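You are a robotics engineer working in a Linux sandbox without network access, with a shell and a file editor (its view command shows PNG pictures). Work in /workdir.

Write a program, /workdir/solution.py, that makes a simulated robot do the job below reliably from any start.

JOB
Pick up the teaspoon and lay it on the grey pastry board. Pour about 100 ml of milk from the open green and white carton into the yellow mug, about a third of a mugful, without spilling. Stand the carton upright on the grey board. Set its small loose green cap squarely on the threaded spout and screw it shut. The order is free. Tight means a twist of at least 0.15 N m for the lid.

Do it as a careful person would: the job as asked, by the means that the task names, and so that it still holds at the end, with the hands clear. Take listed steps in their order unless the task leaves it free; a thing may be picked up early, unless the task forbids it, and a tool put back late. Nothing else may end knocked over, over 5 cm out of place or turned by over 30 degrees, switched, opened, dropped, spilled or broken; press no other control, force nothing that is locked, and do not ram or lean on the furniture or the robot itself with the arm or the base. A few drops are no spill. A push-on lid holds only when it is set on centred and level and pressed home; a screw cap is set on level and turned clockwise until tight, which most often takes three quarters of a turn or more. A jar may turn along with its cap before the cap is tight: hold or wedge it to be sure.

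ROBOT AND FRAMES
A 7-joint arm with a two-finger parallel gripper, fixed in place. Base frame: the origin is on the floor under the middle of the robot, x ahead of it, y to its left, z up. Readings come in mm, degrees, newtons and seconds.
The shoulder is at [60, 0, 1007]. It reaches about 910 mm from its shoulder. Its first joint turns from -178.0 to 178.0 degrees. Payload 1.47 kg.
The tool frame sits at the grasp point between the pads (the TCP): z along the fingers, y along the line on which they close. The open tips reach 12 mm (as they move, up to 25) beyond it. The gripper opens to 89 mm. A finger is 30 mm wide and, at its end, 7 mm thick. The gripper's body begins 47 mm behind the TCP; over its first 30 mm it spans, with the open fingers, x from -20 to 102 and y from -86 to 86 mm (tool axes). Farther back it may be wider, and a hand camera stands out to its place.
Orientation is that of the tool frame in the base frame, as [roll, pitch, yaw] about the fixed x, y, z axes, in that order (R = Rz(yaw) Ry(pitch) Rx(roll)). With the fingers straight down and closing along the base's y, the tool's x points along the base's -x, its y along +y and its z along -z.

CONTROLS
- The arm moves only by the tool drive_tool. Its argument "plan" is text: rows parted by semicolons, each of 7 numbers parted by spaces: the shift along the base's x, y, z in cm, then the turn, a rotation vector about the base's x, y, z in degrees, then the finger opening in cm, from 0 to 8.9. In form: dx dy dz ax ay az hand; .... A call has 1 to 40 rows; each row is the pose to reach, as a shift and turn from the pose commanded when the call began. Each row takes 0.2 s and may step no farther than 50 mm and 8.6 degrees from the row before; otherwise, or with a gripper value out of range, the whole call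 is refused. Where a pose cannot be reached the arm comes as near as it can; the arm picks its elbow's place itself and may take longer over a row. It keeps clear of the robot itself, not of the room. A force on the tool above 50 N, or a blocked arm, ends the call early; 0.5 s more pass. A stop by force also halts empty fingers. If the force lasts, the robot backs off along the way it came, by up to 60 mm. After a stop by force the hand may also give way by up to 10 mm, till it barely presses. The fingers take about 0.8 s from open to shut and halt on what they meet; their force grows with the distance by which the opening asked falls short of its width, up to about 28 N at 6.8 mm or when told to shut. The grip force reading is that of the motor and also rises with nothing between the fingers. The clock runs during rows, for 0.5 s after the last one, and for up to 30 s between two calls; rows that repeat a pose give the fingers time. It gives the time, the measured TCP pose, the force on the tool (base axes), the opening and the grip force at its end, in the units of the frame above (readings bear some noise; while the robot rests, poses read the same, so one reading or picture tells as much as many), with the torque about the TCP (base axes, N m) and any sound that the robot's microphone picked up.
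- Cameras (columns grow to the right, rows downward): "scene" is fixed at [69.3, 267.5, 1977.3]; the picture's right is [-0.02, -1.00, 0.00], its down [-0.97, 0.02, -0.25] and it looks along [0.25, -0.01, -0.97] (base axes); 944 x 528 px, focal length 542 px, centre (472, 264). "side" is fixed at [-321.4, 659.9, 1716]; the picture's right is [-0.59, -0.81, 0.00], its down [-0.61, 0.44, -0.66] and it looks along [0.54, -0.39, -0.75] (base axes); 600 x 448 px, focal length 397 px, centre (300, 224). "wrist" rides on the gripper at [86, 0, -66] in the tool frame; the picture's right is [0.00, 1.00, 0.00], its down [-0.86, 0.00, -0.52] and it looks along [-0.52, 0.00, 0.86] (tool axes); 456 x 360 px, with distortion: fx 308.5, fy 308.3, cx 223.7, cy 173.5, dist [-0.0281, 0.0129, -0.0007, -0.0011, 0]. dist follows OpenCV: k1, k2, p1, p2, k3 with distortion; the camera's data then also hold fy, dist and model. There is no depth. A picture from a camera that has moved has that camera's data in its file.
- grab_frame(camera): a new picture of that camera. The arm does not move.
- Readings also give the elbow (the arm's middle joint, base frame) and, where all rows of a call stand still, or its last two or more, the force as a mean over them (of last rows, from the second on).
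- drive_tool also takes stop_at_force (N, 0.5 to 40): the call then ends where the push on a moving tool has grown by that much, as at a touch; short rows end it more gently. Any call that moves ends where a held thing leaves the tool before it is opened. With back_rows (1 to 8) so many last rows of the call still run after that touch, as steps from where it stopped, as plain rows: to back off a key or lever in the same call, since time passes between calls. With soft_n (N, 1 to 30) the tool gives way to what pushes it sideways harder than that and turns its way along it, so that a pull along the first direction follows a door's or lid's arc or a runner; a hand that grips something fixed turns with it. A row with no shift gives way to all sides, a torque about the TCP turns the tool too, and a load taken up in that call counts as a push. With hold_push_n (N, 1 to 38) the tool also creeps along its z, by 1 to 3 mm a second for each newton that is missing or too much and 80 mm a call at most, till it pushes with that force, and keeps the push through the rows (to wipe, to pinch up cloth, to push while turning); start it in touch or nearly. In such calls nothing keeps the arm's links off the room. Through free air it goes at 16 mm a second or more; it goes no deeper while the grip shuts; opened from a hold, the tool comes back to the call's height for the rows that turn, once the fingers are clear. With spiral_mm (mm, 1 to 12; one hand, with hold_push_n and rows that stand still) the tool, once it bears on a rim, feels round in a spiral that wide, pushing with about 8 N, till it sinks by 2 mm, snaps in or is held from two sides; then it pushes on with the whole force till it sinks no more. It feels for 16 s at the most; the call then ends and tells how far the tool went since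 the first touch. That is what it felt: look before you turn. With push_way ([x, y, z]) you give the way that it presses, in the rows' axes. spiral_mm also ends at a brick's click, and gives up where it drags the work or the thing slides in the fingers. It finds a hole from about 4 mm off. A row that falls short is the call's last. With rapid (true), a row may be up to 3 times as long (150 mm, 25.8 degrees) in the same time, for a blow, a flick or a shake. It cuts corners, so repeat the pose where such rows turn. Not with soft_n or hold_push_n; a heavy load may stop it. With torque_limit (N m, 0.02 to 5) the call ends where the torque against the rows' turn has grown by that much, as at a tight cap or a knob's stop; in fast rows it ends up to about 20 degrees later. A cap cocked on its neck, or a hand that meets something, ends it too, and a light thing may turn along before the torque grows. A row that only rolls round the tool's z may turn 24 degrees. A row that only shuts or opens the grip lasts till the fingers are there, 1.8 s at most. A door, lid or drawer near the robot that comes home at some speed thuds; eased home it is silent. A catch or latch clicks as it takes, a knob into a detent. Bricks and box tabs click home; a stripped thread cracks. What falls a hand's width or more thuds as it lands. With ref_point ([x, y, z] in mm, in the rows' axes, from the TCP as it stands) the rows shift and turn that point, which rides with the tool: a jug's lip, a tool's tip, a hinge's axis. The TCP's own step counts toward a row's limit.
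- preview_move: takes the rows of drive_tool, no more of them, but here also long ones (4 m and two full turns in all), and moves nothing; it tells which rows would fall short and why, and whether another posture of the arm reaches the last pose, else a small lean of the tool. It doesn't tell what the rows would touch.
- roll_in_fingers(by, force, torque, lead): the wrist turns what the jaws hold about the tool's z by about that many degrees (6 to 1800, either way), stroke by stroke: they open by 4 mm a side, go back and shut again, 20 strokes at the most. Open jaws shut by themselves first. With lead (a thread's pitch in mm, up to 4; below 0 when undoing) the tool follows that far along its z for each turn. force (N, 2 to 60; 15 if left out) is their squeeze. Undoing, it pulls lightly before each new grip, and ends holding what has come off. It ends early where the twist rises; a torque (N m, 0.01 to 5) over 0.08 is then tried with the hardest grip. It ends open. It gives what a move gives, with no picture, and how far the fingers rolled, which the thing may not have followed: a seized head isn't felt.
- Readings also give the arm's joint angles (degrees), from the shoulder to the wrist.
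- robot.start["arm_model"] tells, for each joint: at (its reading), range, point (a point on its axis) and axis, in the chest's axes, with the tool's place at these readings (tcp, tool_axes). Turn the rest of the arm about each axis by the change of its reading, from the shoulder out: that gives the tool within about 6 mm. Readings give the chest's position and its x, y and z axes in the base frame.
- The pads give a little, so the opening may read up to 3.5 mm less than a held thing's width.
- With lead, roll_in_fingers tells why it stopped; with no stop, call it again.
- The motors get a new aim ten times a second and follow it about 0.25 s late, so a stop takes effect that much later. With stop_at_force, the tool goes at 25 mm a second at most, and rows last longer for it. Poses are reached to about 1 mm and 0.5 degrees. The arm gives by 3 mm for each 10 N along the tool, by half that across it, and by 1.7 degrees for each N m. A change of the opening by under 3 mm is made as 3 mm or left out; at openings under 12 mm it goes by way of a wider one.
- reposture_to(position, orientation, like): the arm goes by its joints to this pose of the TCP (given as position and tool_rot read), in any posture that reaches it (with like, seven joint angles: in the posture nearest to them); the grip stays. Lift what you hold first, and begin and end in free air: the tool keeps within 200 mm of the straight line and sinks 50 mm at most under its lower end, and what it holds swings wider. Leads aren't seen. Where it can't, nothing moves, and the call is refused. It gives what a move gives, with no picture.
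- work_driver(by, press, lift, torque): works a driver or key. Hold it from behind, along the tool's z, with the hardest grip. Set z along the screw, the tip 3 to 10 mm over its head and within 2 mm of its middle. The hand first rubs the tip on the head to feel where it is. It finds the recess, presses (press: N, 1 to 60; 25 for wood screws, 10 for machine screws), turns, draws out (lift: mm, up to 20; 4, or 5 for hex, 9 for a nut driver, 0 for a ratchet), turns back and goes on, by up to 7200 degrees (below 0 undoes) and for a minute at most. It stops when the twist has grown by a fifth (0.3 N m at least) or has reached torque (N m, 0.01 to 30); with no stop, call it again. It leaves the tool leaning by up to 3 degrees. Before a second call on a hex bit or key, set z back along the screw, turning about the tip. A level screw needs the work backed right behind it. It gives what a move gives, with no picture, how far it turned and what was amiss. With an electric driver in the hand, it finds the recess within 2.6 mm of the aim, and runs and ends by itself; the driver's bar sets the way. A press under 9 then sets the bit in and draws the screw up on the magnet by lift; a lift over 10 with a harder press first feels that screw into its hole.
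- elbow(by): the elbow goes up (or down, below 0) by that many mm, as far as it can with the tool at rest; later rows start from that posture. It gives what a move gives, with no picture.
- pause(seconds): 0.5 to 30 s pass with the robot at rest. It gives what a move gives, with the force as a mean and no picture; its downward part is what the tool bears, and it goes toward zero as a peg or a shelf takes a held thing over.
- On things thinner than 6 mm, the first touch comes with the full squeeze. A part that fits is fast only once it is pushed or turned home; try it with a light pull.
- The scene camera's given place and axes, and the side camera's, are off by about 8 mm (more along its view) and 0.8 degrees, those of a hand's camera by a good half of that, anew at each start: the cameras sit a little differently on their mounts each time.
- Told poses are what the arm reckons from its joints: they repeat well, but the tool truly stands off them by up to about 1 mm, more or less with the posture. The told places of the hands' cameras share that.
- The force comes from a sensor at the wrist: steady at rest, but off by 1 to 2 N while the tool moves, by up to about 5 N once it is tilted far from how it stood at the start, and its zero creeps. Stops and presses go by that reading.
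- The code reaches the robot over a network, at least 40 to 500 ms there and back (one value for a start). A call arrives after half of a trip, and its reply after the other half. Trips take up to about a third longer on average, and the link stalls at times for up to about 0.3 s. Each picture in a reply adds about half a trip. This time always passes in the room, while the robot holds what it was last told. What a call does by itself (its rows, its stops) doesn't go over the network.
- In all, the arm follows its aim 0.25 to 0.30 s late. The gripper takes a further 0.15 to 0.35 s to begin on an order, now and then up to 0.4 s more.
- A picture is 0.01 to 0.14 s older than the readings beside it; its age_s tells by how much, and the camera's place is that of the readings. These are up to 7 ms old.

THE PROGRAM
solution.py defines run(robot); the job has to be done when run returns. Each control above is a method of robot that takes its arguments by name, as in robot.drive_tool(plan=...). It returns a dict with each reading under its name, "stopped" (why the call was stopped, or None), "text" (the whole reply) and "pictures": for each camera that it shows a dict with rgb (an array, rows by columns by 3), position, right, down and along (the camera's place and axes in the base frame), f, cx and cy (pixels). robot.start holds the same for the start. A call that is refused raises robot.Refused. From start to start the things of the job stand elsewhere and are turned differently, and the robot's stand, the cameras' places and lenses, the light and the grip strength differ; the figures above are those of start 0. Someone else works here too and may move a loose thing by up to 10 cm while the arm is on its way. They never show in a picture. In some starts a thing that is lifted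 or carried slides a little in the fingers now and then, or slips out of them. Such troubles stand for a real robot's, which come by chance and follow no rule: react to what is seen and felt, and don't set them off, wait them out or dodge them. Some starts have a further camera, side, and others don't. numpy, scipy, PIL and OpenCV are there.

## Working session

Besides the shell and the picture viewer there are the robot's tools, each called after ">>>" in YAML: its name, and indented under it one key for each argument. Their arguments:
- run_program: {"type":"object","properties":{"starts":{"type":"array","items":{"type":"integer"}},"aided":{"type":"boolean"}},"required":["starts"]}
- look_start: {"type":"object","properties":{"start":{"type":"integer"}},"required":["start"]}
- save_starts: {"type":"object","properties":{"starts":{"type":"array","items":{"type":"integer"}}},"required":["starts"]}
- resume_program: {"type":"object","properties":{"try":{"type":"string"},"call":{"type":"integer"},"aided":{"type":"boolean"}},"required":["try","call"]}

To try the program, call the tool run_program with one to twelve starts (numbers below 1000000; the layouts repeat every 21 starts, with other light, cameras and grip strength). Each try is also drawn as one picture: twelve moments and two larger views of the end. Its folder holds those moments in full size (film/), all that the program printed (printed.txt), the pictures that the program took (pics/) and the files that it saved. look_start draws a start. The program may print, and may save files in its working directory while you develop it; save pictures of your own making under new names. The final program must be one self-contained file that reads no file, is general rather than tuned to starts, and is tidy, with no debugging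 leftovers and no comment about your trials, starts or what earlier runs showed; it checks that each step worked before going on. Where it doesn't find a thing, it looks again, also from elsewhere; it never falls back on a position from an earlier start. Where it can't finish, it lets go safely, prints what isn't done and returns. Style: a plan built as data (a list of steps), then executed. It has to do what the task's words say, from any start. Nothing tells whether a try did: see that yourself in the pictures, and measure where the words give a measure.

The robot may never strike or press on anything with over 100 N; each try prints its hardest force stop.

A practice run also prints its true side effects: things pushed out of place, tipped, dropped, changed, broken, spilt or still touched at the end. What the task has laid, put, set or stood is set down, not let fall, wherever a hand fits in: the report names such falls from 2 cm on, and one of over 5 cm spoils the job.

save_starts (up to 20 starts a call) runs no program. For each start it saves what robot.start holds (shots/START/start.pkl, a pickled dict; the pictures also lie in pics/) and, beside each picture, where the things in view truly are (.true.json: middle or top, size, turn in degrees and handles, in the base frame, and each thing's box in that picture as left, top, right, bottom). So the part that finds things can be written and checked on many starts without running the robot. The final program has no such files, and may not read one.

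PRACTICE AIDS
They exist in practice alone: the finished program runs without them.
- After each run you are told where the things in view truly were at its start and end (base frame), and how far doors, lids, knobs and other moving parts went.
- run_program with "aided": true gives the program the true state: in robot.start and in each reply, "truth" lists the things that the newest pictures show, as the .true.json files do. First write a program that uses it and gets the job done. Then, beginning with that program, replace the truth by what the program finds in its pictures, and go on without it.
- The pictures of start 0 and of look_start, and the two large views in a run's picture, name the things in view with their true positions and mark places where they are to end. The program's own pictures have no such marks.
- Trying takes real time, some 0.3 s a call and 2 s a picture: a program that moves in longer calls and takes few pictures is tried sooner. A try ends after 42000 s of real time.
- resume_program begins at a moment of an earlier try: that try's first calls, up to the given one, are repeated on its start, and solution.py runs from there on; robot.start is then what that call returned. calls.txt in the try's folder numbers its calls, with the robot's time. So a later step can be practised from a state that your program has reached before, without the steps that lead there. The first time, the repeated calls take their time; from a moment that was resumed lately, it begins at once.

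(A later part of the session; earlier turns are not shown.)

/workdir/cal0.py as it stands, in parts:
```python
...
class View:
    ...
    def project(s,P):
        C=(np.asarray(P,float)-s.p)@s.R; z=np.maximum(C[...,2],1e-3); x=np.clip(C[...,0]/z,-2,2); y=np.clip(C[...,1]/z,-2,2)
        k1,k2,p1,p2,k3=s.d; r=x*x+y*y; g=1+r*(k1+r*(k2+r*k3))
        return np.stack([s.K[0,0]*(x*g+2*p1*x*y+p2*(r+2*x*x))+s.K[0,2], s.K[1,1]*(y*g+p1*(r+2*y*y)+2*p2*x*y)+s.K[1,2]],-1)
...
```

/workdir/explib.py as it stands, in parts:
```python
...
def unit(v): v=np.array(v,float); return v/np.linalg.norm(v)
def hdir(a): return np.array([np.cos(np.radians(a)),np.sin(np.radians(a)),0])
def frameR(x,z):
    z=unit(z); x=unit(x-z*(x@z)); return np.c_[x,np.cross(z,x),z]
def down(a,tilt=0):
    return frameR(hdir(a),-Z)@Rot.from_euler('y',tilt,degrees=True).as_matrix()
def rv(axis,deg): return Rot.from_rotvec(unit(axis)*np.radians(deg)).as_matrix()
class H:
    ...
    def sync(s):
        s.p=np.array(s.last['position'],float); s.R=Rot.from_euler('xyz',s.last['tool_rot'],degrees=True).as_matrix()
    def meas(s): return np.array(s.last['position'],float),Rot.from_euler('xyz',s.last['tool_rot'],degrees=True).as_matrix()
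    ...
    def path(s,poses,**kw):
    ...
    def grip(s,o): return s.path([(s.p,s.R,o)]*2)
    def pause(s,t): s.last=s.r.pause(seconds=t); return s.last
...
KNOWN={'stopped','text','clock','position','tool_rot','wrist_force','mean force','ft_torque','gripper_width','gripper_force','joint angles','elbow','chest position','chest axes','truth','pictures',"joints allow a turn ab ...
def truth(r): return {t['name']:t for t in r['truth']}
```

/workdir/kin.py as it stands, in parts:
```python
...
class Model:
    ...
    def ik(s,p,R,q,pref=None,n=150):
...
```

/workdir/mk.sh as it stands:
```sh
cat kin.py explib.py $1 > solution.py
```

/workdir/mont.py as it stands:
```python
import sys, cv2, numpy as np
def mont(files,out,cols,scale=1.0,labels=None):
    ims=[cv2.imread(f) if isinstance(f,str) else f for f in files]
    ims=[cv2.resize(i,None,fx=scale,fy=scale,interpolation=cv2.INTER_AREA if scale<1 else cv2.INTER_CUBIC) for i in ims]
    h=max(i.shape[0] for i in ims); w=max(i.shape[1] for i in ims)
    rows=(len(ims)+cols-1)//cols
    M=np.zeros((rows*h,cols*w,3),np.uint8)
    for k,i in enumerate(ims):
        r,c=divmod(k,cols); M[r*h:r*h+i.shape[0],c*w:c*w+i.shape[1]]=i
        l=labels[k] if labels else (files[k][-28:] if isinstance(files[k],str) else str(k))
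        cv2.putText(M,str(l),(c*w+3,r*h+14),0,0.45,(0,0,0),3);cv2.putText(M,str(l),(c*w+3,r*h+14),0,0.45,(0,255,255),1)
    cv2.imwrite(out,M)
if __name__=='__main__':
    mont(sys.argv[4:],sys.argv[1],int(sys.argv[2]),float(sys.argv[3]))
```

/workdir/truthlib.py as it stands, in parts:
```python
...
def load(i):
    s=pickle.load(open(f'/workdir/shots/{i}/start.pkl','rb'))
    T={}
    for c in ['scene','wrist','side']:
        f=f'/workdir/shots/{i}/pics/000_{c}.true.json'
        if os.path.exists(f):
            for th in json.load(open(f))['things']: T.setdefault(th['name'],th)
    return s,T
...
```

```bash
cd /workdir; python3 - <<'E'
from cal0 import *
from mont import mont
x=np.load('fix1.npy'); P=pickle.load(open('runs/004_start1/pics.pkl','rb')); P6=[p for p in pickle.load(open('runs/006_start1/pics.pkl','rb')) if p['cam']=='wrist']
P7=pickle.load(open('runs/007_start1/pics.pkl','rb'))
def circ(c,r,z): a=np.linspace(0,2*np.pi,25); return np.c_[c[0]+r*np.cos(a),c[1]+r*np.sin(a),0*a+z]
def sq(c,h,yaw,z): a=np.radians(yaw+45+90*np.arange(5)); return np.c_[c[0]+h*1.41421*np.cos(a),c[1]+h*1.41421*np.sin(a),0*a+z]
def show(p,curves,half=75,S=4):
    v=View(p,x[:6]); c=v.project(curves[0].mean(0)); x0,y0=int(c[0])-half,int(c[1])-half
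    im=cv2.warpAffine(p['rgb'][...,::-1].copy(),np.array([[S,0,-S*x0],[0,S,-S*y0]],float),(2*half*S,2*half*S),flags=cv2.INTER_CUBIC)
    for k,cu in enumerate(curves):
        q=(v.project(cu)-[x0,y0])*S
        for a in q: cv2.circle(im,(int(a[0]),int(a[1])),2,[(0,0,255),(255,0,0),(255,0,255),(0,255,255)][k%4],-1)
    return im
c=[426,197]; cu=[circ(c,11.5,1078),circ(c,16.5,1066),sq(c,34.5,-62,1060),sq(c,34.5,-62,845)]
m=[597,174]; mu=[circ(m,39,929),circ(m,36,928),circ(m,35,877),circ(m,39,845)]
mont([show(P[2],cu),show(P[3],cu),show(P[4],cu,100,3),show(P6[1],mu,100,3),show(P6[2],mu,100,3),show(P7[5],[circ([331,353],11.5,1085)],100,3)],'v/a.png',3,1)
E
```

```text
(no output)
```

View /workdir/v/a.png

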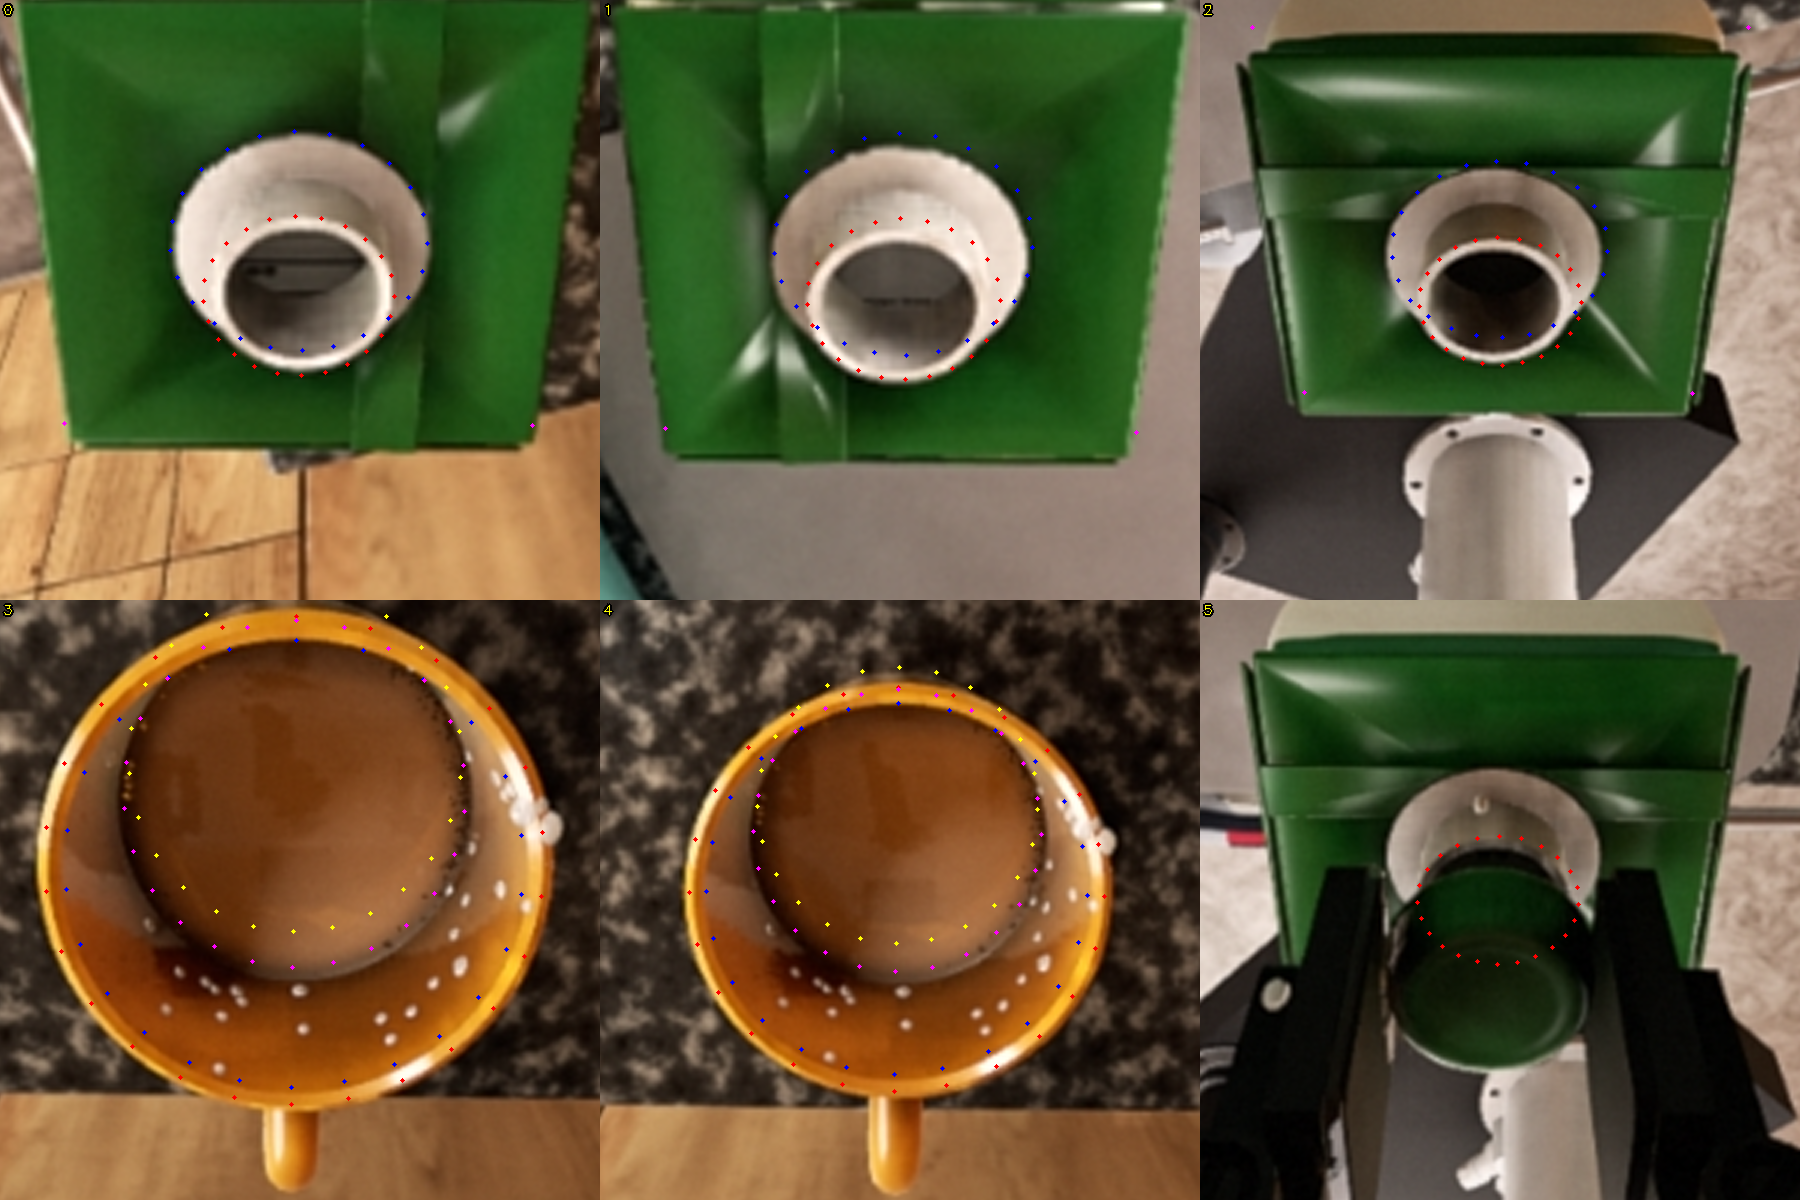

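```bash
cd /workdir; cat > e6.py <<'E'
SH=np.array([60,0,1007.])
def stretch(p,R):
    w=p-247*R[:,2]-SH; ax=w@R[:,2]; return np.hypot(np.linalg.norm(w-ax*R[:,2])-76,ax)
def view_pose(t,dist,a,lean):
    R=down(a,lean); p=t-dist*(R@[-0.5165,0,0.8563])-R@[86,0,-66]
    while stretch(p,R)>620: p=p-5*unit((p-SH)*[1,1,0])
    return p,R
class Spy:
    def __init__(s,r): s.r=r; s.start=r.start; s.T=truth(r.start); s.n=0; s.log=[]; s.Refused=r.Refused
    def __getattr__(s,k):
        def f(**kw):
            r=getattr(s.r,k)(**kw); s.n+=1; T=truth(r)
            s.log.append((s.n,k,{a:b for a,b in r.items() if a!='pictures'}))
            held='gripper_force' in r and r['gripper_force']>5
            for n in ('teaspoon','milk carton','mug','lid','pastry board'):
                if n in T and n in s.T and 'position' in r:
                    d=np.array(T[n]['centre'])-s.T[n]['centre']
                    if np.abs(d).max()>3 and n!=s.holding: print('  !! moved',n,d,T[n]['yaw']-s.T[n]['yaw'],'call',s.n,r['clock'],'tcp-thing',np.round(np.array(r['position'])-s.T[n]['centre']))
            if 'position' in r: s.T.update(T)
            ex={a:b for a,b in r.items() if a not in KNOWN and a!='taken' and 'changed by as much' not in str(b) and 'torque grew' not in str(b)}
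            if ex: print('  ??',s.n,r.get('clock'),ex)
            return r
        return f
def run(robot):
    robot=Spy(robot); robot.holding=None
    try: job(robot)
    finally: pickle.dump(robot.log,open('log.pkl','wb'))
def job(robot):
    h=H(robot); M=Model(robot.start); T=robot.T
    def go(*a,**k): h.sync(); return h.go(*a,**k)
    def pic(tag,c='wrist'):
        r=robot.grab_frame(camera=c); p=dict(r['pictures'][c]); p['tcp'],p['R']=h.meas(); p['truth']=truth(r); p['cam']=c; p['tag']=tag; p['width']=h.last['gripper_width']
        pickle.dump(p,open('pics.pkl','ab'))
    ua=T['mug']['yaw']; u=hdir(ua); v=hdir(ua+90); o=np.array(T['pastry board']['centre']); o[2]=0
    W=lambda a,b,z:o+a*u+b*v+z*Z
    xy=lambda n:np.array(T[n]['centre'])*[1,1,0]
    def repost(p,R,q=None):
        az=np.arctan2(p[1]-250*R[1,2],p[0]-250*R[0,2]-60); q0=np.r_[az,np.radians(q or [0,0,90,0,90,0])]
        q,e=M.ik(p,R,q0,q0); h.repost(p,R,np.degrees(q))
    go(np.r_[h.p[:2],1280])
    repost(*view_pose(W(60,0,845),520,ua+90,31)); pic('s1')
    for k,(t,d,a,l) in enumerate([((400,40),480,90,31),((400,0),450,0,15),((400,30),450,170,5)]):
        go(*view_pose(W(*t,845),d,ua+a,l)); pic('s%d'%(k+2))
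    # carton to the board
    for k in range(3):
        c=xy('milk carton'); az=np.degrees(np.arctan2(c[1],c[0]-60)); a=az+(T['milk carton']['yaw']-az+45)%90-45
        lean=next((l for l in (30,40,50) if stretch(c+1165*Z,down(a,l))<625),60)
        go(c+1150*Z,down(a,lean)); pic('carton')
        if np.abs(c-xy('milk carton')).max()>2: continue
        go(c+1042*Z,step=25,stop_at_force=6); pic('carton_in')
        if np.abs(c-xy('milk carton')).max()<=2: break
        go(c+1150*Z)
    f0=h.pause(1)['mean force'][2]; robot.holding='milk carton'; h.grip(0); w=h.last['gripper_width']
    go(c+1160*Z,step=25); f1=h.pause(1)['mean force'][2]; print('carton lean',lean,'width',w,h.last['gripper_force'],'weight %.2f'%(f0-f1),T['milk carton']['foot_top_z'],T['milk carton']['tilt']); pic('carton_up')
    cu,cv=(c-o)@u,(c-o)@v
    if cv>20: go(W(cu,10,1160),step=30)
    go(W(120,0,1160),down(ua+90,lean),step=30); go(W(120,0,1075),step=30); print('  over',T['milk carton']['foot_top_z'],T['milk carton']['tilt'],h.last['gripper_width'])
    go(W(120,0,1035),step=5,ease=False,stop_at_force=3); h.grip(8.9); go(W(120,0,1160)); robot.holding=None; pic('carton_set'); print('  set',xy('milk carton')-W(120,0,0),T['milk carton']['yaw']-ua)
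    # spoon
    for k in range(3):
        s=xy('teaspoon'); a=T['teaspoon']['yaw']+180; sz=T['teaspoon']['centre'][2]
        go(W(330,20,1150),down(ua+135),o=2.4); go(s+1030*Z,down(a)); pic('spoon')
        if np.abs(s-xy('teaspoon')).max()>2: continue
        go(s+990*Z); pic('spoon2'); go(s+(sz+16)*Z,step=10,stop_at_force=3); pic('spoon_in')
        if np.abs(s-xy('teaspoon')).max()<=2: break
        go(s+1030*Z)
    robot.holding='teaspoon'; h.grip(0); w=h.last['gripper_width']; go(s+1000*Z,step=15); pic('spoon_up'); print('spoon',w,T['teaspoon']['foot_top_z'],T['teaspoon']['tilt'])
    go(W(330,20,1130)); go(W(-70,20,1130)); go(W(-70,20,900)); pic('spoon_over'); print('  over',T['teaspoon']['foot_top_z'],T['teaspoon']['tilt'],h.last['gripper_width'])
    go(W(-70,20,868),step=3,ease=False,stop_at_force=2.5); z=h.p[2]; h.grip(2.4); go(h.p+100*Z); robot.holding=None; pic('spoon_set'); print('  set',z,xy('teaspoon')-W(-70,20,0),T['teaspoon']['foot_top_z'])
    go(W(-70,20,1150),o=8.9)
    def mugxy(): return xy('mug')-19.5*hdir(T['mug']['yaw'])
    go(W(330,20,1150),down(ua+90,20)); go(*view_pose(mugxy()+929*Z,190,ua+90,28)); pic('mug'); go(W(330,20,1180)); go(W(20,0,1200),down(ua+45,40))
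    # pour
    Rs=frameR(Z,u); repost(W(0,0,1150),Rs,[20,0,110,-70,100,140]); pic('side1'); pic('mug_ref','scene')
    c=xy('milk carton'); go(c-100*u+1040*Z); pic('side2'); go(c-80*u+957*Z); pic('side3')
    c=xy('milk carton'); go(c+957*Z,step=15,stop_at_force=5); f0=h.pause(1)['mean force'][2]; robot.holding='milk carton'; h.grip(0)
    go(c+1000*Z,step=15); f1=h.pause(1)['mean force'][2]; pic('side_up'); print('side weight %.2f'%(f0-f1),T['milk carton']['foot_top_z'],T['milk carton']['tilt'])
    vol=((f0-f1)/9.81*1000-30)/1.03; th0=np.interp(vol,[150,340,480,640,770,835,900],[96,90,85,80,75,70,60])
    def pose(th):
        R=rv(u,-th); lip=R@(128*Z+10*v); m=mugxy()
        s=np.linspace(-105,116,50)[:,None]; B=(s*Z+34.5*v)@R.T-lip; x=B@v-14
        z=max((np.where(x>-50,929+7,845+25)-B[:,2]).max(),945)
        return m-14*v+z*Z-lip, R@Rs
    p,R=pose(th0-15); go(np.r_[p[:2],1030],step=25); pic('stage','scene')
    go(pose(th0-15)[0]+15*Z,R,step=10,dstep=5); pic('tilted','scene')
    if 'side' in robot.start['pictures']: pic('tilted','side')
    h.sync(); base=[]; out=[]
    for th in np.arange(th0-8,120,1.0):
        h.go(*pose(th)); f=[h.pause(0.7)['mean force'][2] for k in range(2)]; out.append('%.0f:%.2f,%.2f'%(th,*f))
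        if len(base)<6: base.append(np.mean(f))
        elif f[1]-np.mean(base)>0.88: break
    h.go(*pose(th0-10),dstep=5); print('  pour',vol,' '.join(out),'back',h.pause(1)['mean force'][2],T['milk carton']['tilt'])
    go(np.r_[h.p[:2],1030],Rs,step=10,dstep=5); go(c+1000*Z,step=25); f2=h.pause(1)['mean force'][2]; print('  poured %.2f'%(f2-f1),T['milk carton']['foot_top_z'],T['milk carton']['tilt'])
    go(c+945*Z,step=5,ease=False,stop_at_force=2.5); h.grip(8.9); go(c-80*u+957*Z,step=25); robot.holding=None; go(c-100*u+1180*Z)
    repost(W(120,0,1220),down(ua+90,20)); go(W(330,20,1170)); go(*view_pose(mugxy()+929*Z,190,ua+90,28)); pic('level'); go(*view_pose(mugxy()+929*Z,150,ua+90,12)); pic('level2')
    # cap
    for k in range(3):
        s=xy('lid'); go(s+1010*Z,down(ua+135),o=4.5); pic('cap'); 
        if np.abs(s-xy('lid')).max()>2: continue
        go(s+920*Z); pic('cap2'); go(s+871*Z,step=10,stop_at_force=3); pic('cap_in')
        if np.abs(s-xy('lid')).max()<=2: break
        go(s+1010*Z)
    robot.holding='lid'; h.grip(0); w=h.last['gripper_width']; go(s+920*Z); pic('cap_up'); go(s+1150*Z); c=xy('milk carton')
    az=np.degrees(np.arctan2(c[1],c[0]-60))
    go(c+1160*Z,down(az)); pic('spout0'); go(c+1160*Z,down(az+160)); pic('spout1')
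    print('cap',w,h.last['gripper_width'],np.array(T['lid']['centre'])-h.last['position'],T['lid']['tilt'],h.last['joint angles'])
    c=xy('milk carton'); off=xy('lid')-np.array(h.last['position'])*[1,1,0]
    go(c-off+1122*Z); pic('spout2'); go(c-off+1095*Z,step=2,ease=False,stop_at_force=3)
    def sh(t):
        r=h.last; a,b=T['lid'],T['milk carton']
        print('  ',t,r['position'][2],r['wrist_force'],r['ft_torque'][2],round(r['joint angles'][6]),(r['stopped'] or '')[:30],'| cap',np.array(a['centre'])-b['centre'],a['tilt'],'box',b['yaw'],b['tilt'],'rel',(b['yaw']-a['yaw'])%360)
    sh('touch')
    h.path([(h.p,h.R,0)]*3,hold_push_n=8)
    h.go(R=rv(-Z,150)@h.R,dstep=8,ease=False,hold_push_n=8,torque_limit=0.1); sh('turn')
    h.path([(h.p,h.R,0)]*6,hold_push_n=25); sh('press')
    h.go(R=rv(-Z,160)@h.R,dstep=4,ease=False,hold_push_n=25,torque_limit=0.2); sh('tight')
    p=h.p.copy(); h.path([(p+3*Z,h.R,0),(p+6*Z,h.R,0)]); h.sync(); h.grip(4.5); go(h.p+60*Z); pic('end'); sh('end')
E
sh mk.sh e6.py
```

```text
(no output)
```

>>> run_program:
  starts: [0,3,5,19]
  aided: true

```text
start 0: the program ran to its end; ended at 266 s after 152 calls; force stops 0; side effects: none; picture: runs/010_start0/film.png
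truly, at the start (base frame, mm): teaspoon middle [562.0, 209.0, 935.0], turned -45.0 degrees; pastry board middle [205.0, 481.0, 848.0], turned -45.0 degrees; milk carton middle [475.0, 321.0, 961.0], turned 50.0 degrees; mug middle [575.0, 196.0, 887.0], turned -45.0 degrees; lid middle [438.0, 127.0, 850.0], turned -45.0 degrees
truly, at the end (base frame, mm): teaspoon middle [169.0, 545.0, 859.0], turned -45.0 degrees; pastry board middle [205.0, 481.0, 848.0], turned -45.0 degrees; milk carton middle [296.0, 403.0, 968.0], turned 35.0 degrees; mug middle [575.0, 196.0, 887.0], turned -45.0 degrees; lid middle [296.0, 403.0, 1083.0], turned 175.0 degrees; bread box lid middle [473.0, 566.0, 983.0], turned to -0.0 degrees (shut 0.0, open 92.0); bread box middle [474.0, 566.0, 902.0], turned -45.0 degrees; oil bottle middle [290.0, 721.0, 989.0], turned -53.0 degrees; slice of bread middle [417.0, 622.0, 856.0]; slice of bread middle [516.0, 523.0, 856.0]; wine cart drawer middle [369.0, 410.0, 754.0], slid to 0.0 (shut 0.0, open 328.0)
truly, parts that move: bread box lid turns from 0 (shut) to 92 (open) degrees: -0 at the start, -0 to -0 on the way, -0 at the end; wine cart drawer slides from 0 (shut) to 328 (open) mm: 0 at the start, 0 to 0 on the way, 0 at the end
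carton lean 30 width 63.3 25.2 weight 4.41 [960.0, 1194.0] 0
  over [876.0, 1110.0] 0 62.7
  set [ 1.15 -0.15  0.  ] 90.0
spoon 6.7 [975.0, 992.0] 1
  over [875.0, 892.0] 1 6.7
  set 876.6 [-1.64  0.36  0.  ] [851.0, 867.0]
solution.py:151: UserWarning: Gimbal lock detected. Setting third angle to zero since it is not possible to uniquely determine all angles.
  Rs=frameR(Z,u); repost(W(0,0,1150),Rs,[20,0,110,-70,100,140]); pic('side1'); pic('mug_ref','scene')
side weight 3.95 [895.0, 1128.0] 0
  pour 361.796462892036 81:-4.57,-4.58 82:-4.48,-4.47 83:-4.59,-4.61 84:-4.52,-4.52 85:-4.55,-4.52 86:-4.77,-4.78 87:-4.64,-4.64 88:-4.68,-4.68 89:-4.73,-4.71 90:-4.65,-4.64 91:-4.44,-4.41 92:-4.64,-4.56 93:-4.31,-4.24 94:-4.31,-4.24 95:-3.73,-3.63 back -3.25 79
  poured 1.20 [895.0, 1128.0] 0
cap 26.9 26.9 [ -0.1  -0.8 -21.1] 0 [57.7, -0.7, 1.9, 85.8, 0.0, 94.9, -159.5]
   touch 1107.0 [-0.4, -0.2, 0.7] -0.02 -160 stopped in row 11: the force o | cap [  0.   0. 117.] 0 box 45.0 0 rel 321.0
   turn 1105.3 [-0.1, -1.1, 6.9] 0.03 -10  | cap [  0.   1. 115.] 0 box 39.0 0 rel 104.0
   press 1105.2 [-1.4, -3.6, 25.7] 0.0 -10  | cap [  1.   0. 115.] 0 box 39.0 0 rel 104.0
   tight 1103.2 [-0.3, -0.8, 0.6] 0.01 111 stopped in row 32: the torque  | cap [  0.   0. 115.] 0 box 35.0 0 rel 220.0
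  !! moved milk carton [1. 1. 5.] 0.0 call 149 262.4 tcp-thing [ -0.   1. 140.]
  !! moved milk carton [ 2.  2. -5.] 0.0 call 150 264.2 tcp-thing [ -1.  -0. 136.]
   end 1167.9 [-0.1, -0.1, 0.2] 0.0 112  | cap [  0.   0. 115.] 0 box 35.0 0 rel 220.0

start 3: the program ran to its end; ended at 267 s after 154 calls; force stops 0; side effects: none; picture: runs/010_start3/film.png
truly, at the start (base frame, mm): teaspoon middle [138.0, -562.0, 935.0], turned -135.0 degrees; pastry board middle [410.0, -205.0, 848.0], turned -135.0 degrees; milk carton middle [136.0, -419.0, 961.0], turned 149.0 degrees; mug middle [125.0, -575.0, 887.0], turned -135.0 degrees; bread box lid middle [495.0, -473.0, 983.0], turned to -0.0 degrees (shut 0.0, open 92.0); oil bottle middle [650.0, -290.0, 989.0], turned -143.0 degrees
truly, at the end (base frame, mm): teaspoon middle [475.0, -170.0, 859.0], turned -135.0 degrees; pastry board middle [410.0, -205.0, 848.0], turned -135.0 degrees; milk carton middle [318.0, -301.0, 968.0], turned -140.0 degrees; mug middle [125.0, -575.0, 887.0], turned -135.0 degrees; lid middle [318.0, -301.0, 1083.0], turned 77.0 degrees; bread box lid middle [495.0, -473.0, 983.0], turned to -0.0 degrees (shut 0.0, open 92.0); bread box middle [495.0, -474.0, 902.0], turned -135.0 degrees; oil bottle middle [650.0, -290.0, 989.0], turned -143.0 degrees; slice of bread middle [452.0, -516.0, 856.0]; slice of bread middle [551.0, -417.0, 856.0]; wine cart drawer middle [339.0, -369.0, 754.0], slid to 0.0 (shut 0.0, open 328.0)
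truly, parts that move: bread box lid turns from 0 (shut) to 92 (open) degrees: -0 at the start, -0 to -0 on the way, -0 at the end; wine cart drawer slides from 0 (shut) to 328 (open) mm: 0 at the start, 0 to 0 on the way, 0 at the end
carton lean 30 width 65.0 26.7 weight 4.34 [962.0, 1195.0] 0
  over [877.0, 1110.0] 0 65.0
  set [ 0.85 -0.15  0.  ] 0.0
spoon 6.8 [975.0, 993.0] 3
  over [874.0, 892.0] 2 6.8
  set 876.9 [ 0.36 -0.36  0.  ] [852.0, 866.0]
solution.py:151: UserWarning: Gimbal lock detected. Setting third angle to zero since it is not possible to uniquely determine all angles.
  Rs=frameR(Z,u); repost(W(0,0,1150),Rs,[20,0,110,-70,100,140]); pic('side1'); pic('mug_ref','scene')
side weight 4.24 [895.0, 1128.0] 0
  pour 390.49711508961525 80:-4.39,-4.38 81:-4.33,-4.33 82:-4.36,-4.34 83:-4.35,-4.35 84:-4.34,-4.34 85:-4.46,-4.46 86:-4.51,-4.55 87:-4.49,-4.53 88:-4.57,-4.56 89:-4.63,-4.61 90:-4.67,-4.67 91:-4.47,-4.44 92:-4.51,-4.43 93:-4.09,-3.98 94:-3.78,-3.65 95:-3.47,-3.35 back -3.29 78
  poured 1.25 [883.0, 1125.0] 9
cap 27.0 27.0 [  0.3  -0.6 -18.6] 0 [-28.0, -14.5, -17.8, 99.4, -4.4, 94.4, -155.5]
   touch 1109.2 [0.1, -0.2, 0.1] 0.0 -155 stopped in row 9: the force on | cap [  0.   0. 122.] 0 box -135.0 0 rel 245.0
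   turn 1103.3 [0.4, 0.0, 6.7] 0.03 -9  | cap [  0.   0. 116.] 0 box -136.0 0 rel 34.0
   press 1103.1 [-1.4, 1.8, 24.8] 0.0 -9  | cap [  0.   0. 116.] 0 box -136.0 0 rel 34.0
   tight 1101.4 [0.2, 0.2, 1.0] 0.01 102 stopped in row 30: the torque  | cap [  0.   0. 114.] 0 box -140.0 0 rel 143.0
  !! moved milk carton [ 1. -1.  4.] 0.0 call 151 264.2 tcp-thing [ -0.  -1. 137.]
  !! moved milk carton [ 0. -1. -5.] 0.0 call 152 265.7 tcp-thing [ -2.   0. 134.]
   end 1166.2 [0.3, -0.1, -0.4] 0.0 103  | cap [  0.   0. 115.] 0 box -140.0 0 rel 143.0

start 5: the program ran to its end; ended at 251 s after 149 calls; force stops 0; side effects: none; picture: runs/010_start5/film.png
truly, at the start (base frame, mm): teaspoon middle [495.0, -350.0, 935.0], turned -90.0 degrees; pastry board middle [435.0, 95.0, 848.0], turned -90.0 degrees; milk carton middle [611.0, -397.0, 961.0], turned -150.0 degrees; mug middle [495.0, -369.0, 887.0], turned -90.0 degrees; lid middle [350.0, -320.0, 850.0], turned -90.0 degrees
truly, at the end (base frame, mm): teaspoon middle [455.0, 166.0, 859.0], turned -90.0 degrees; pastry board middle [435.0, 95.0, 848.0], turned -90.0 degrees; milk carton middle [439.0, -27.0, 968.0], turned -96.0 degrees; mug middle [495.0, -369.0, 887.0], turned -90.0 degrees; lid middle [439.0, -27.0, 1083.0], turned 119.0 degrees; bread box lid middle [685.0, -35.0, 983.0], turned to -0.0 degrees (shut 0.0, open 92.0); bread box middle [685.0, -35.0, 902.0], turned -90.0 degrees; oil bottle middle [665.0, 204.0, 989.0], turned -98.0 degrees; slice of bread middle [684.0, -95.0, 856.0]; slice of bread middle [684.0, 45.0, 856.0]; wine cart drawer middle [501.0, -71.0, 754.0], slid to 0.0 (shut 0.0, open 328.0)
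truly, parts that move: bread box lid turns from 0 (shut) to 92 (open) degrees: -0 at the start, -0 to -0 on the way, -0 at the end; wine cart drawer slides from 0 (shut) to 328 (open) mm: 0 at the start, 0 to 0 on the way, 0 at the end
carton lean 30 width 65.5 20.5 weight 3.46 [961.0, 1195.0] 0
  over [877.0, 1110.0] 0 65.5
  set [1. 0. 0.] 0.0
spoon 6.7 [974.0, 992.0] 1
  over [868.0, 896.0] 6 6.7
  set 876.7 [0. 1. 0.] [852.0, 866.0]
solution.py:151: UserWarning: Gimbal lock detected. Setting third angle to zero since it is not possible to uniquely determine all angles.
  Rs=frameR(Z,u); repost(W(0,0,1150),Rs,[20,0,110,-70,100,140]); pic('side1'); pic('mug_ref','scene')
side weight 4.04 [894.0, 1128.0] 0
  pour 370.7035618499055 81:-3.93,-3.94 82:-3.68,-3.71 83:-3.89,-3.90 84:-3.48,-3.49 85:-3.82,-3.82 86:-3.77,-3.77 87:-3.99,-3.96 88:-3.55,-3.54 89:-4.00,-3.98 90:-3.12,-3.11 91:-3.96,-3.91 92:-3.82,-3.74 93:-3.35,-3.23 94:-2.75,-2.68 back -3.15 80
  poured 1.01 [895.0, 1128.0] 0
cap 26.6 27.4 [  0.1  -0.3 -24.1] 0 [18.9, -17.8, -17.9, 102.2, -5.3, 94.9, -154.4]
   touch 1110.4 [-0.6, 0.1, 0.9] 0.0 -154 stopped in row 8: the force on | cap [  0.   0. 117.] 0 box -90.0 0 rel 244.0
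   turn 1108.9 [0.8, 0.2, 7.6] 0.02 -10  | cap [ -1.   0. 116.] 0 box -96.0 0 rel 28.0
   press 1108.6 [-2.2, 1.0, 26.1] 0.03 -9  | cap [  0.   0. 116.] 0 box -96.0 0 rel 28.0
   tight 1106.0 [-0.1, -0.1, 0.6] 0.01 104 stopped in row 31: the torque  | cap [  0.   0. 115.] 0 box -96.0 0 rel 145.0
  !! moved milk carton [1. 0. 5.] 0.0 call 146 248.2 tcp-thing [  0.  -0. 142.]
  !! moved milk carton [ 0. -1. -5.] 0.0 call 147 249.9 tcp-thing [ -1.  -1. 139.]
   end 1170.1 [-0.3, 0.0, 0.2] 0.0 105  | cap [  0.   0. 115.] 0 box -96.0 0 rel 145.0

start 19: the program ran to its end; ended at 269 s after 152 calls; force stops 0; side effects: none; picture: runs/010_start19/film.png
truly, at the start (base frame, mm): teaspoon middle [668.0, 174.0, 935.0], turned -45.0 degrees; pastry board middle [311.0, 446.0, 848.0], turned -45.0 degrees; milk carton middle [770.0, 270.0, 961.0], turned 112.0 degrees; mug middle [681.0, 160.0, 887.0], turned -45.0 degrees
truly, at the end (base frame, mm): teaspoon middle [276.0, 510.0, 859.0], turned -46.0 degrees; pastry board middle [311.0, 446.0, 848.0], turned -45.0 degrees; milk carton middle [401.0, 362.0, 968.0], turned 114.0 degrees; mug middle [681.0, 160.0, 887.0], turned -45.0 degrees; lid middle [401.0, 362.0, 1083.0], turned 151.0 degrees; bread box lid middle [579.0, 530.0, 983.0], turned to -0.0 degrees (shut 0.0, open 92.0); bread box middle [580.0, 531.0, 902.0], turned -45.0 degrees; oil bottle middle [396.0, 685.0, 989.0], turned -53.0 degrees; slice of bread middle [622.0, 487.0, 856.0]; slice of bread middle [523.0, 586.0, 856.0]; wine cart drawer middle [475.0, 375.0, 754.0], slid to 0.0 (shut 0.0, open 328.0)
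truly, parts that move: bread box lid turns from 0 (shut) to 92 (open) degrees: -0 at the start, -0 to -0 on the way, -0 at the end; wine cart drawer slides from 0 (shut) to 328 (open) mm: 0 at the start, 0 to 0 on the way, 0 at the end
carton lean 40 width 65.2 27.6 weight 4.41 [962.0, 1195.0] 0
  over [877.0, 1110.0] 0 65.2
  set [ 0.15 -0.15  0.  ] 180.0
spoon 6.7 [975.0, 993.0] 2
  over [876.0, 893.0] 2 6.7
  set 876.7 [0.36 0.36 0.  ] [852.0, 866.0]
solution.py:151: UserWarning: Gimbal lock detected. Setting third angle to zero since it is not possible to uniquely determine all angles.
  Rs=frameR(Z,u); repost(W(0,0,1150),Rs,[20,0,110,-70,100,140]); pic('side1'); pic('mug_ref','scene')
side weight 3.99 [894.0, 1127.0] 0
  pour 365.75517353997793 81:-4.08,-4.08 82:-4.04,-4.04 83:-4.18,-4.19 84:-4.22,-4.23 85:-4.29,-4.28 86:-4.35,-4.33 87:-4.42,-4.42 88:-4.37,-4.36 89:-4.19,-4.18 90:-4.27,-4.21 91:-4.41,-4.35 92:-4.13,-4.05 93:-4.08,-4.05 94:-3.76,-3.63 95:-3.37,-3.28 back -2.92 79
  poured 1.00 [894.0, 1127.0] 0
cap 26.9 26.9 [ -0.4   0.2 -21.2] 0 [35.9, 6.9, 12.2, 76.8, -1.3, 96.6, -158.7]
   touch 1107.1 [-0.8, -0.1, 0.4] 0.0 -159 stopped in row 11: the force o | cap [  1.   0. 117.] 0 box 135.0 0 rel 63.0
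   turn 1105.4 [-0.6, 0.0, 7.7] -0.04 -10  | cap [  0.   0. 115.] 1 box 128.0 0 rel 205.0
   press 1105.1 [-2.6, -2.8, 24.8] -0.03 -10  | cap [  0.   0. 116.] 0 box 128.0 0 rel 205.0
   tight 1103.6 [-0.4, -0.4, 0.2] 0.01 124 stopped in row 35: the torque  | cap [  0.   0. 115.] 0 box 114.0 0 rel 323.0
  !! moved milk carton [1. 0. 5.] 1.0 call 149 265.1 tcp-thing [  0.   0. 140.]
  !! moved milk carton [ 1.  0. -5.] -1.0 call 150 266.8 tcp-thing [ -1.   0. 136.]
   end 1168.3 [-0.4, 0.0, -0.2] -0.01 124  | cap [  0.   0. 115.] 0 box 114.0 0 rel 323.0
```

```bash
cd /workdir; for d in runs/*; do echo $d $(stat -c %y $d | cut -c12-19) $(stat -c %y $d/solution.py $d/printed.txt $d/film.png | cut -c12-19) $(stat -c %w $d | cut -c12-19); done; ls -la --time-style=full-iso runs/010_start0/ | cut -c24-; ls -la --time-style=full-iso runs/010_start0/pics | sed -n '4p;20p;40p;60p' | cut -c24-
```

```text
runs/003_start0 18:06:36 18:04:50 18:06:28 00:00:00 18:04:50
runs/004_start1 18:12:18 18:10:12 18:12:11 00:00:00 18:10:12
runs/005_start1 18:18:26 18:13:30 18:17:46 00:00:00 18:13:30
runs/006_start1 19:32:49 18:18:56 19:32:22 00:00:00 18:18:56
runs/007_start1 20:48:24 19:37:36 20:47:39 00:00:00 19:37:36
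runs/008_start1 20:54:51 20:49:41 20:54:33 00:00:00 20:49:41
runs/009_start1 20:58:51 20:56:10 20:58:30 00:00:00 20:56:10
runs/010_start0 21:45:51 21:03:43 21:45:23 00:00:00 21:03:43
runs/010_start19 21:48:29 21:03:44 21:48:06 00:00:00 21:03:44
runs/010_start3 22:11:29 21:03:44 22:10:20 00:00:00 21:03:44
runs/010_start5 21:55:33 21:03:44 21:55:10 00:00:00 21:03:44

nt     4096 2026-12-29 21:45:51.607190113 +0000 .
nt     4096 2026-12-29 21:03:44.523083525 +0000 ..
nt     3155 1970-01-01 00:00:00.000000000 +0000 calls.txt
nt     4096 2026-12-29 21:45:51.587190112 +0000 film
nt  1899371 1970-01-01 00:00:00.000000000 +0000 film.png
nt   350561 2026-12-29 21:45:23.417362797 +0000 log.pkl
nt     4096 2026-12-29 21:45:23.407837160 +0000 pics
nt 19649101 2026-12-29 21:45:23.411188924 +0000 pics.pkl
nt     1545 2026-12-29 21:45:23.411188924 +0000 printed.txt
nt    13022 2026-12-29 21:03:43.830348974 +0000 solution.py
t    193 1970-01-01 00:00:00.000000000 +0000 000_scene.json
t    281 1970-01-01 00:00:00.000000000 +0000 017_wrist.json
t    279 1970-01-01 00:00:00.000000000 +0000 065_wrist.json
t    276 1970-01-01 00:00:00.000000000 +0000 156_wrist.json
```

```bash
cd /workdir; cat > dev.py <<'E'
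import pickle, numpy as np, glob, cv2
from scipy.spatial.transform import Rotation as Rot
from mont import mont
np.set_printoptions(precision=1,suppress=True,linewidth=170)
def pics(d):
    out=[]
    with open(f'/workdir/runs/{d}/pics.pkl','rb') as f:
        while True:
            try: out.append(pickle.load(f))
            except EOFError: return out
def tag(P,t,c='wrist'): return [p for p in P if p['tag']==t and p['cam']==c]
def log(d): return pickle.load(open(f'/workdir/runs/{d}/log.pkl','rb'))
def bgr(p): return p['rgb'][...,::-1].copy()
E
python3 - <<'E'
from dev import *
for d in ['010_start3','010_start5']:
    prev={}
    for n,k,r in log(d):
        if 'position' not in r or r['gripper_force']<5: 
            if 'position' in r: prev={}
            continue
        T={t['name']:t for t in r['truth']}; R=Rot.from_euler('xyz',r['tool_rot'],degrees=True).as_matrix()
        name='milk carton' if r['gripper_width']>50 else 'lid' if r['gripper_width']>20 else 'teaspoon'
        if name not in T: continue
        t=T[name]; rel=R.T@(np.array(t['centre'])-r['position'])
        if name not in prev or np.abs(rel-prev[name]).max()>1.8: print(d,n,k,r['clock'],name,'in tool',rel,'tilt',t['tilt'],'w',r['gripper_width'],'z',r['position'][2]); prev[name]=rel
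ims=[];lab=[]
for d in ['010_start0','010_start3','010_start5','010_start19']:
    P=pics(d)
    for t in ['side1','side2','side3','side_up','level']: ims.append(bgr(tag(P,t)[0])); lab.append(d[4:]+t)
mont(ims,'v/a.png',5,0.8,lab)
E
```

```text
010_start3 15 drive_tool 37.3 milk carton in tool [-40.3  -0.1  69.8] tilt 0 w 65.0 z 1042.6
010_start3 32 drive_tool 64.1 teaspoon in tool [ 0.7  0.1 16.2] tilt 3 w 6.8 z 951.2
010_start3 58 drive_tool 109.3 milk carton in tool [11.8  0.   0.8] tilt 0 w 65.4 z 957.2
010_start3 62 drive_tool 118.3 milk carton in tool [ 4.2 -0.2 -3. ] tilt 9 w 65.4 z 1029.8
010_start3 136 drive_tool 228.7 lid in tool [ 0.  -0.1 20.2] tilt 0 w 27.0 z 871.2
010_start3 150 drive_tool 263.1 lid in tool [-1.4  0.3 18.4] tilt 0 w 27.0 z 1101.4
010_start5 15 drive_tool 35.8 milk carton in tool [-40.1  -0.1  70. ] tilt 0 w 65.5 z 1042.7
010_start5 33 drive_tool 64.8 teaspoon in tool [ 0.4 -0.3 16.4] tilt 1 w 6.7 z 951.4
010_start5 59 drive_tool 107.3 milk carton in tool [11.7  0.3  2.2] tilt 0 w 65.9 z 957.3
010_start5 131 drive_tool 213.2 lid in tool [-0.2 -0.1 19.6] tilt 0 w 26.6 z 870.6
010_start5 135 drive_tool 219.7 lid in tool [-0.9 -0.  25. ] tilt 0 w 27.4 z 1160.0
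010_start5 145 drive_tool 247.2 lid in tool [-0.9  0.2 23. ] tilt 0 w 27.4 z 1106.0
```

View /workdir/v/a.png

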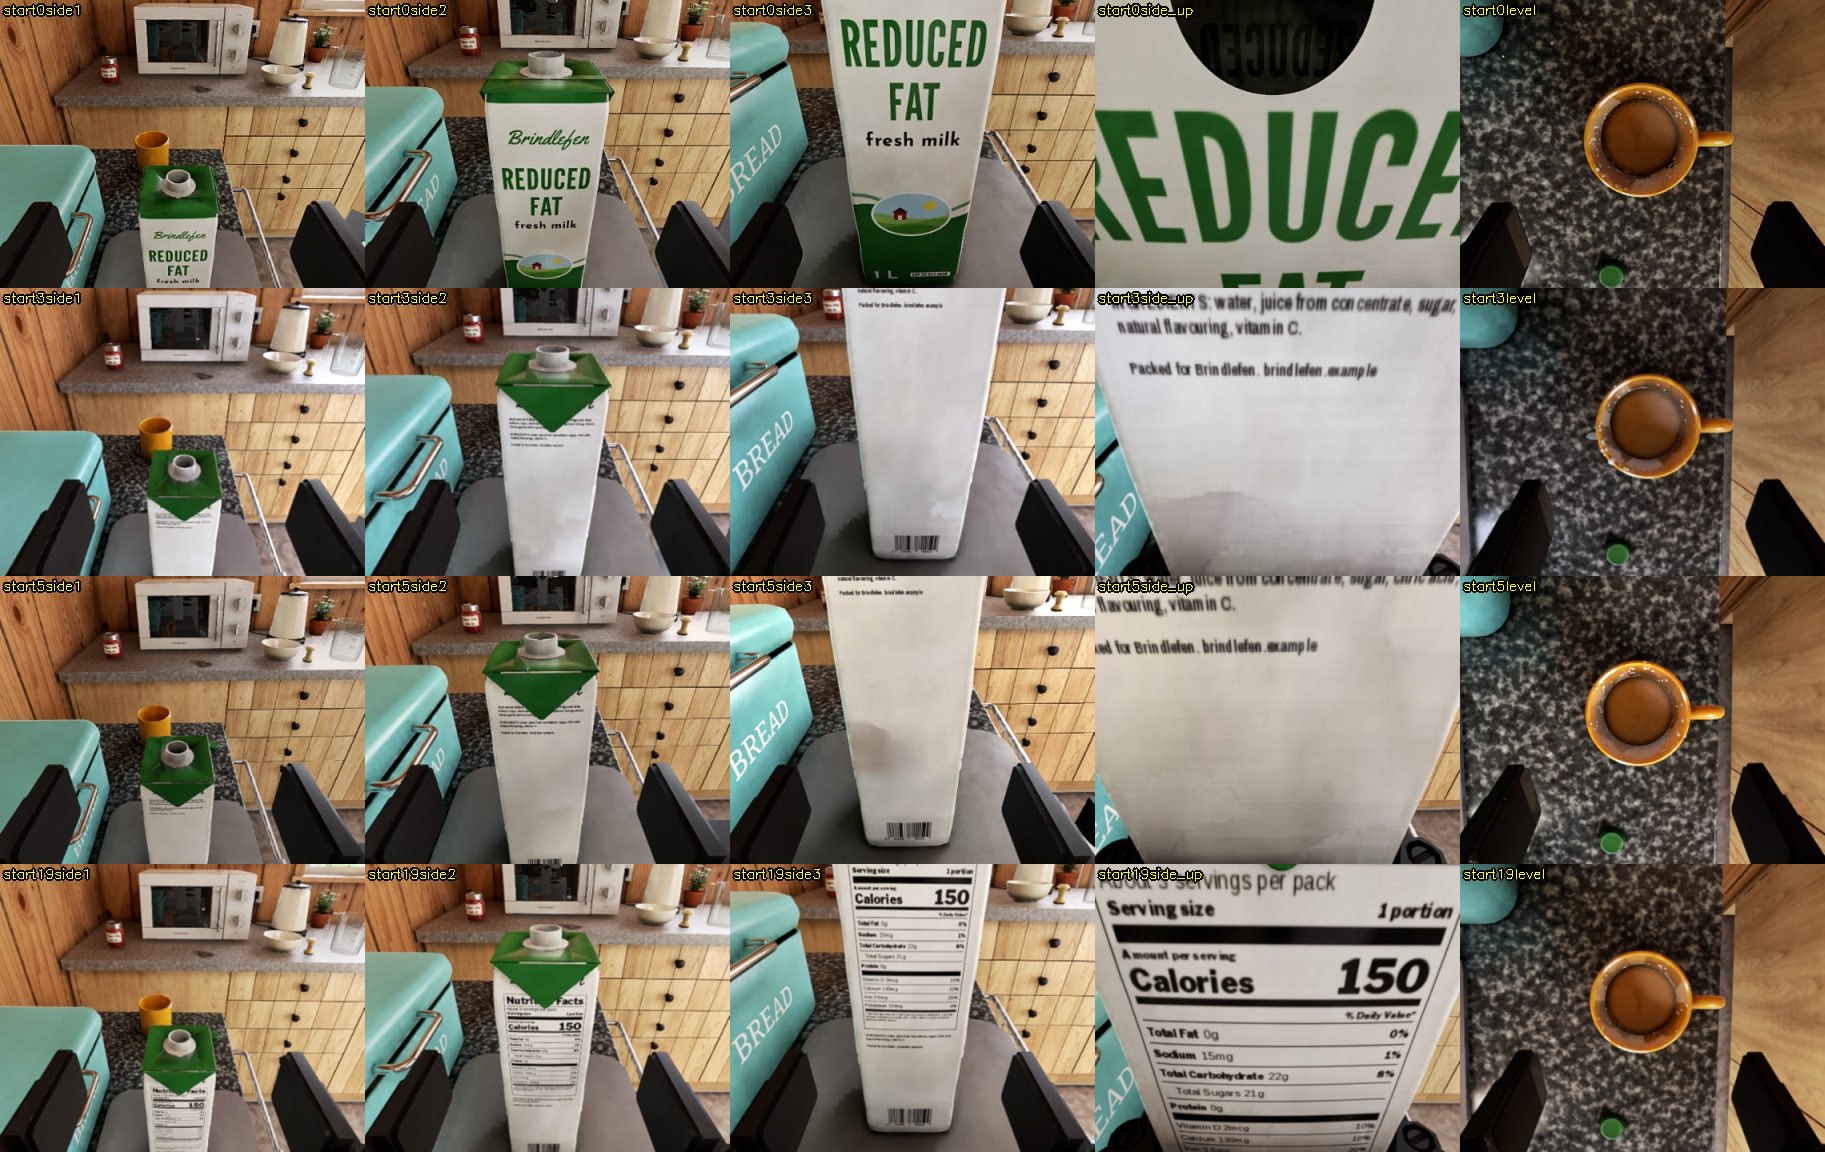

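```bash
cd /workdir; python3 - <<'E'
s=open('e6.py').read()
a=s.index("    go(pose(th0-15)[0]+15*Z"); b=s.index("    go(np.r_[h.p[:2],1030],Rs")
s=s[:a]+"    pic('stage_w'); go(pose(50)[0]+25*Z,pose(50)[1],step=10,dstep=5); pic('tilted','scene'); pic('tilted_w')\n    if 'side' in robot.start['pictures']: pic('tilted','side')\n"+s[b:]
s=s.replace("go(c+957*Z,step=15,stop_at_force=5)","c=c-7*u; go(c+957*Z,step=15,stop_at_force=5); pic('side_in')").replace("h.grip(0)\n    go(c+1000*Z,step=15)","h.grip(0); pic('side_grip')\n    go(c+1000*Z,step=15)")
s=s.replace("h.grip(0); w=h.last['gripper_width']; go(s+920*Z)","h.grip(0); w=h.last['gripper_width']; pic('cap_grip'); go(s+920*Z)")
s=s.replace("; go(*view_pose(mugxy()+929*Z,150,ua+90,12)); pic('level2')","")
s=s.replace("p=h.p.copy(); h.path([(p+3*Z,h.R,0),(p+6*Z,h.R,0)]); h.sync(); h.grip(4.5)","h.grip(4.5)")
s=s.replace("h.path([(h.p,h.R,0)]*3,hold_push_n=8)","h.path([(h.p,h.R,0)]*3,hold_push_n=8,spiral_mm=4); sh('spiral')")
s=s.replace("    robot=Spy(robot)","    import warnings; warnings.simplefilter('ignore'); robot=Spy(robot)")
s=s.replace("            if 'position' in r: s.T.update(T)","""            if 'position' in r and s.holding in T and r['gripper_force']>5:
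                rel=Rot.from_euler('xyz',r['tool_rot'],degrees=True).as_matrix().T@(np.array(T[s.holding]['centre'])-r['position'])
                if s.rel is not None and np.abs(rel-s.rel).max()>2.5: print('  !! slid',s.holding,np.round(rel-s.rel),'tilt',T[s.holding]['tilt'],'w',r['gripper_width'],'call',s.n,'z',r['position'][2]); s.rel=rel
                if s.rel is None: s.rel=rel
            elif 'position' in r and r['gripper_force']<5: s.rel=None
            if 'position' in r: s.T.update(T)""").replace("s.n=0;","s.n=0; s.rel=None;")
s=s.replace("print('  over'","quiet('  over'").replace("print('  set'","quiet('  set'").replace("print('  poured","quiet('  poured").replace("print('spoon'","quiet('spoon'").replace("print('cap'","quiet('cap'").replace("sh('press')","").replace("; sh('end')","").replace("; sh('turn')","")
s=s.replace("hold_push_n=25); \n","hold_push_n=25)\n")
s="def quiet(*a): pass\n"+s
open('e7.py','w').write(s)
E
sh mk.sh e7.py; python3 -c "import ast;ast.parse(open('solution.py').read())"
```

```text
(no output)
```

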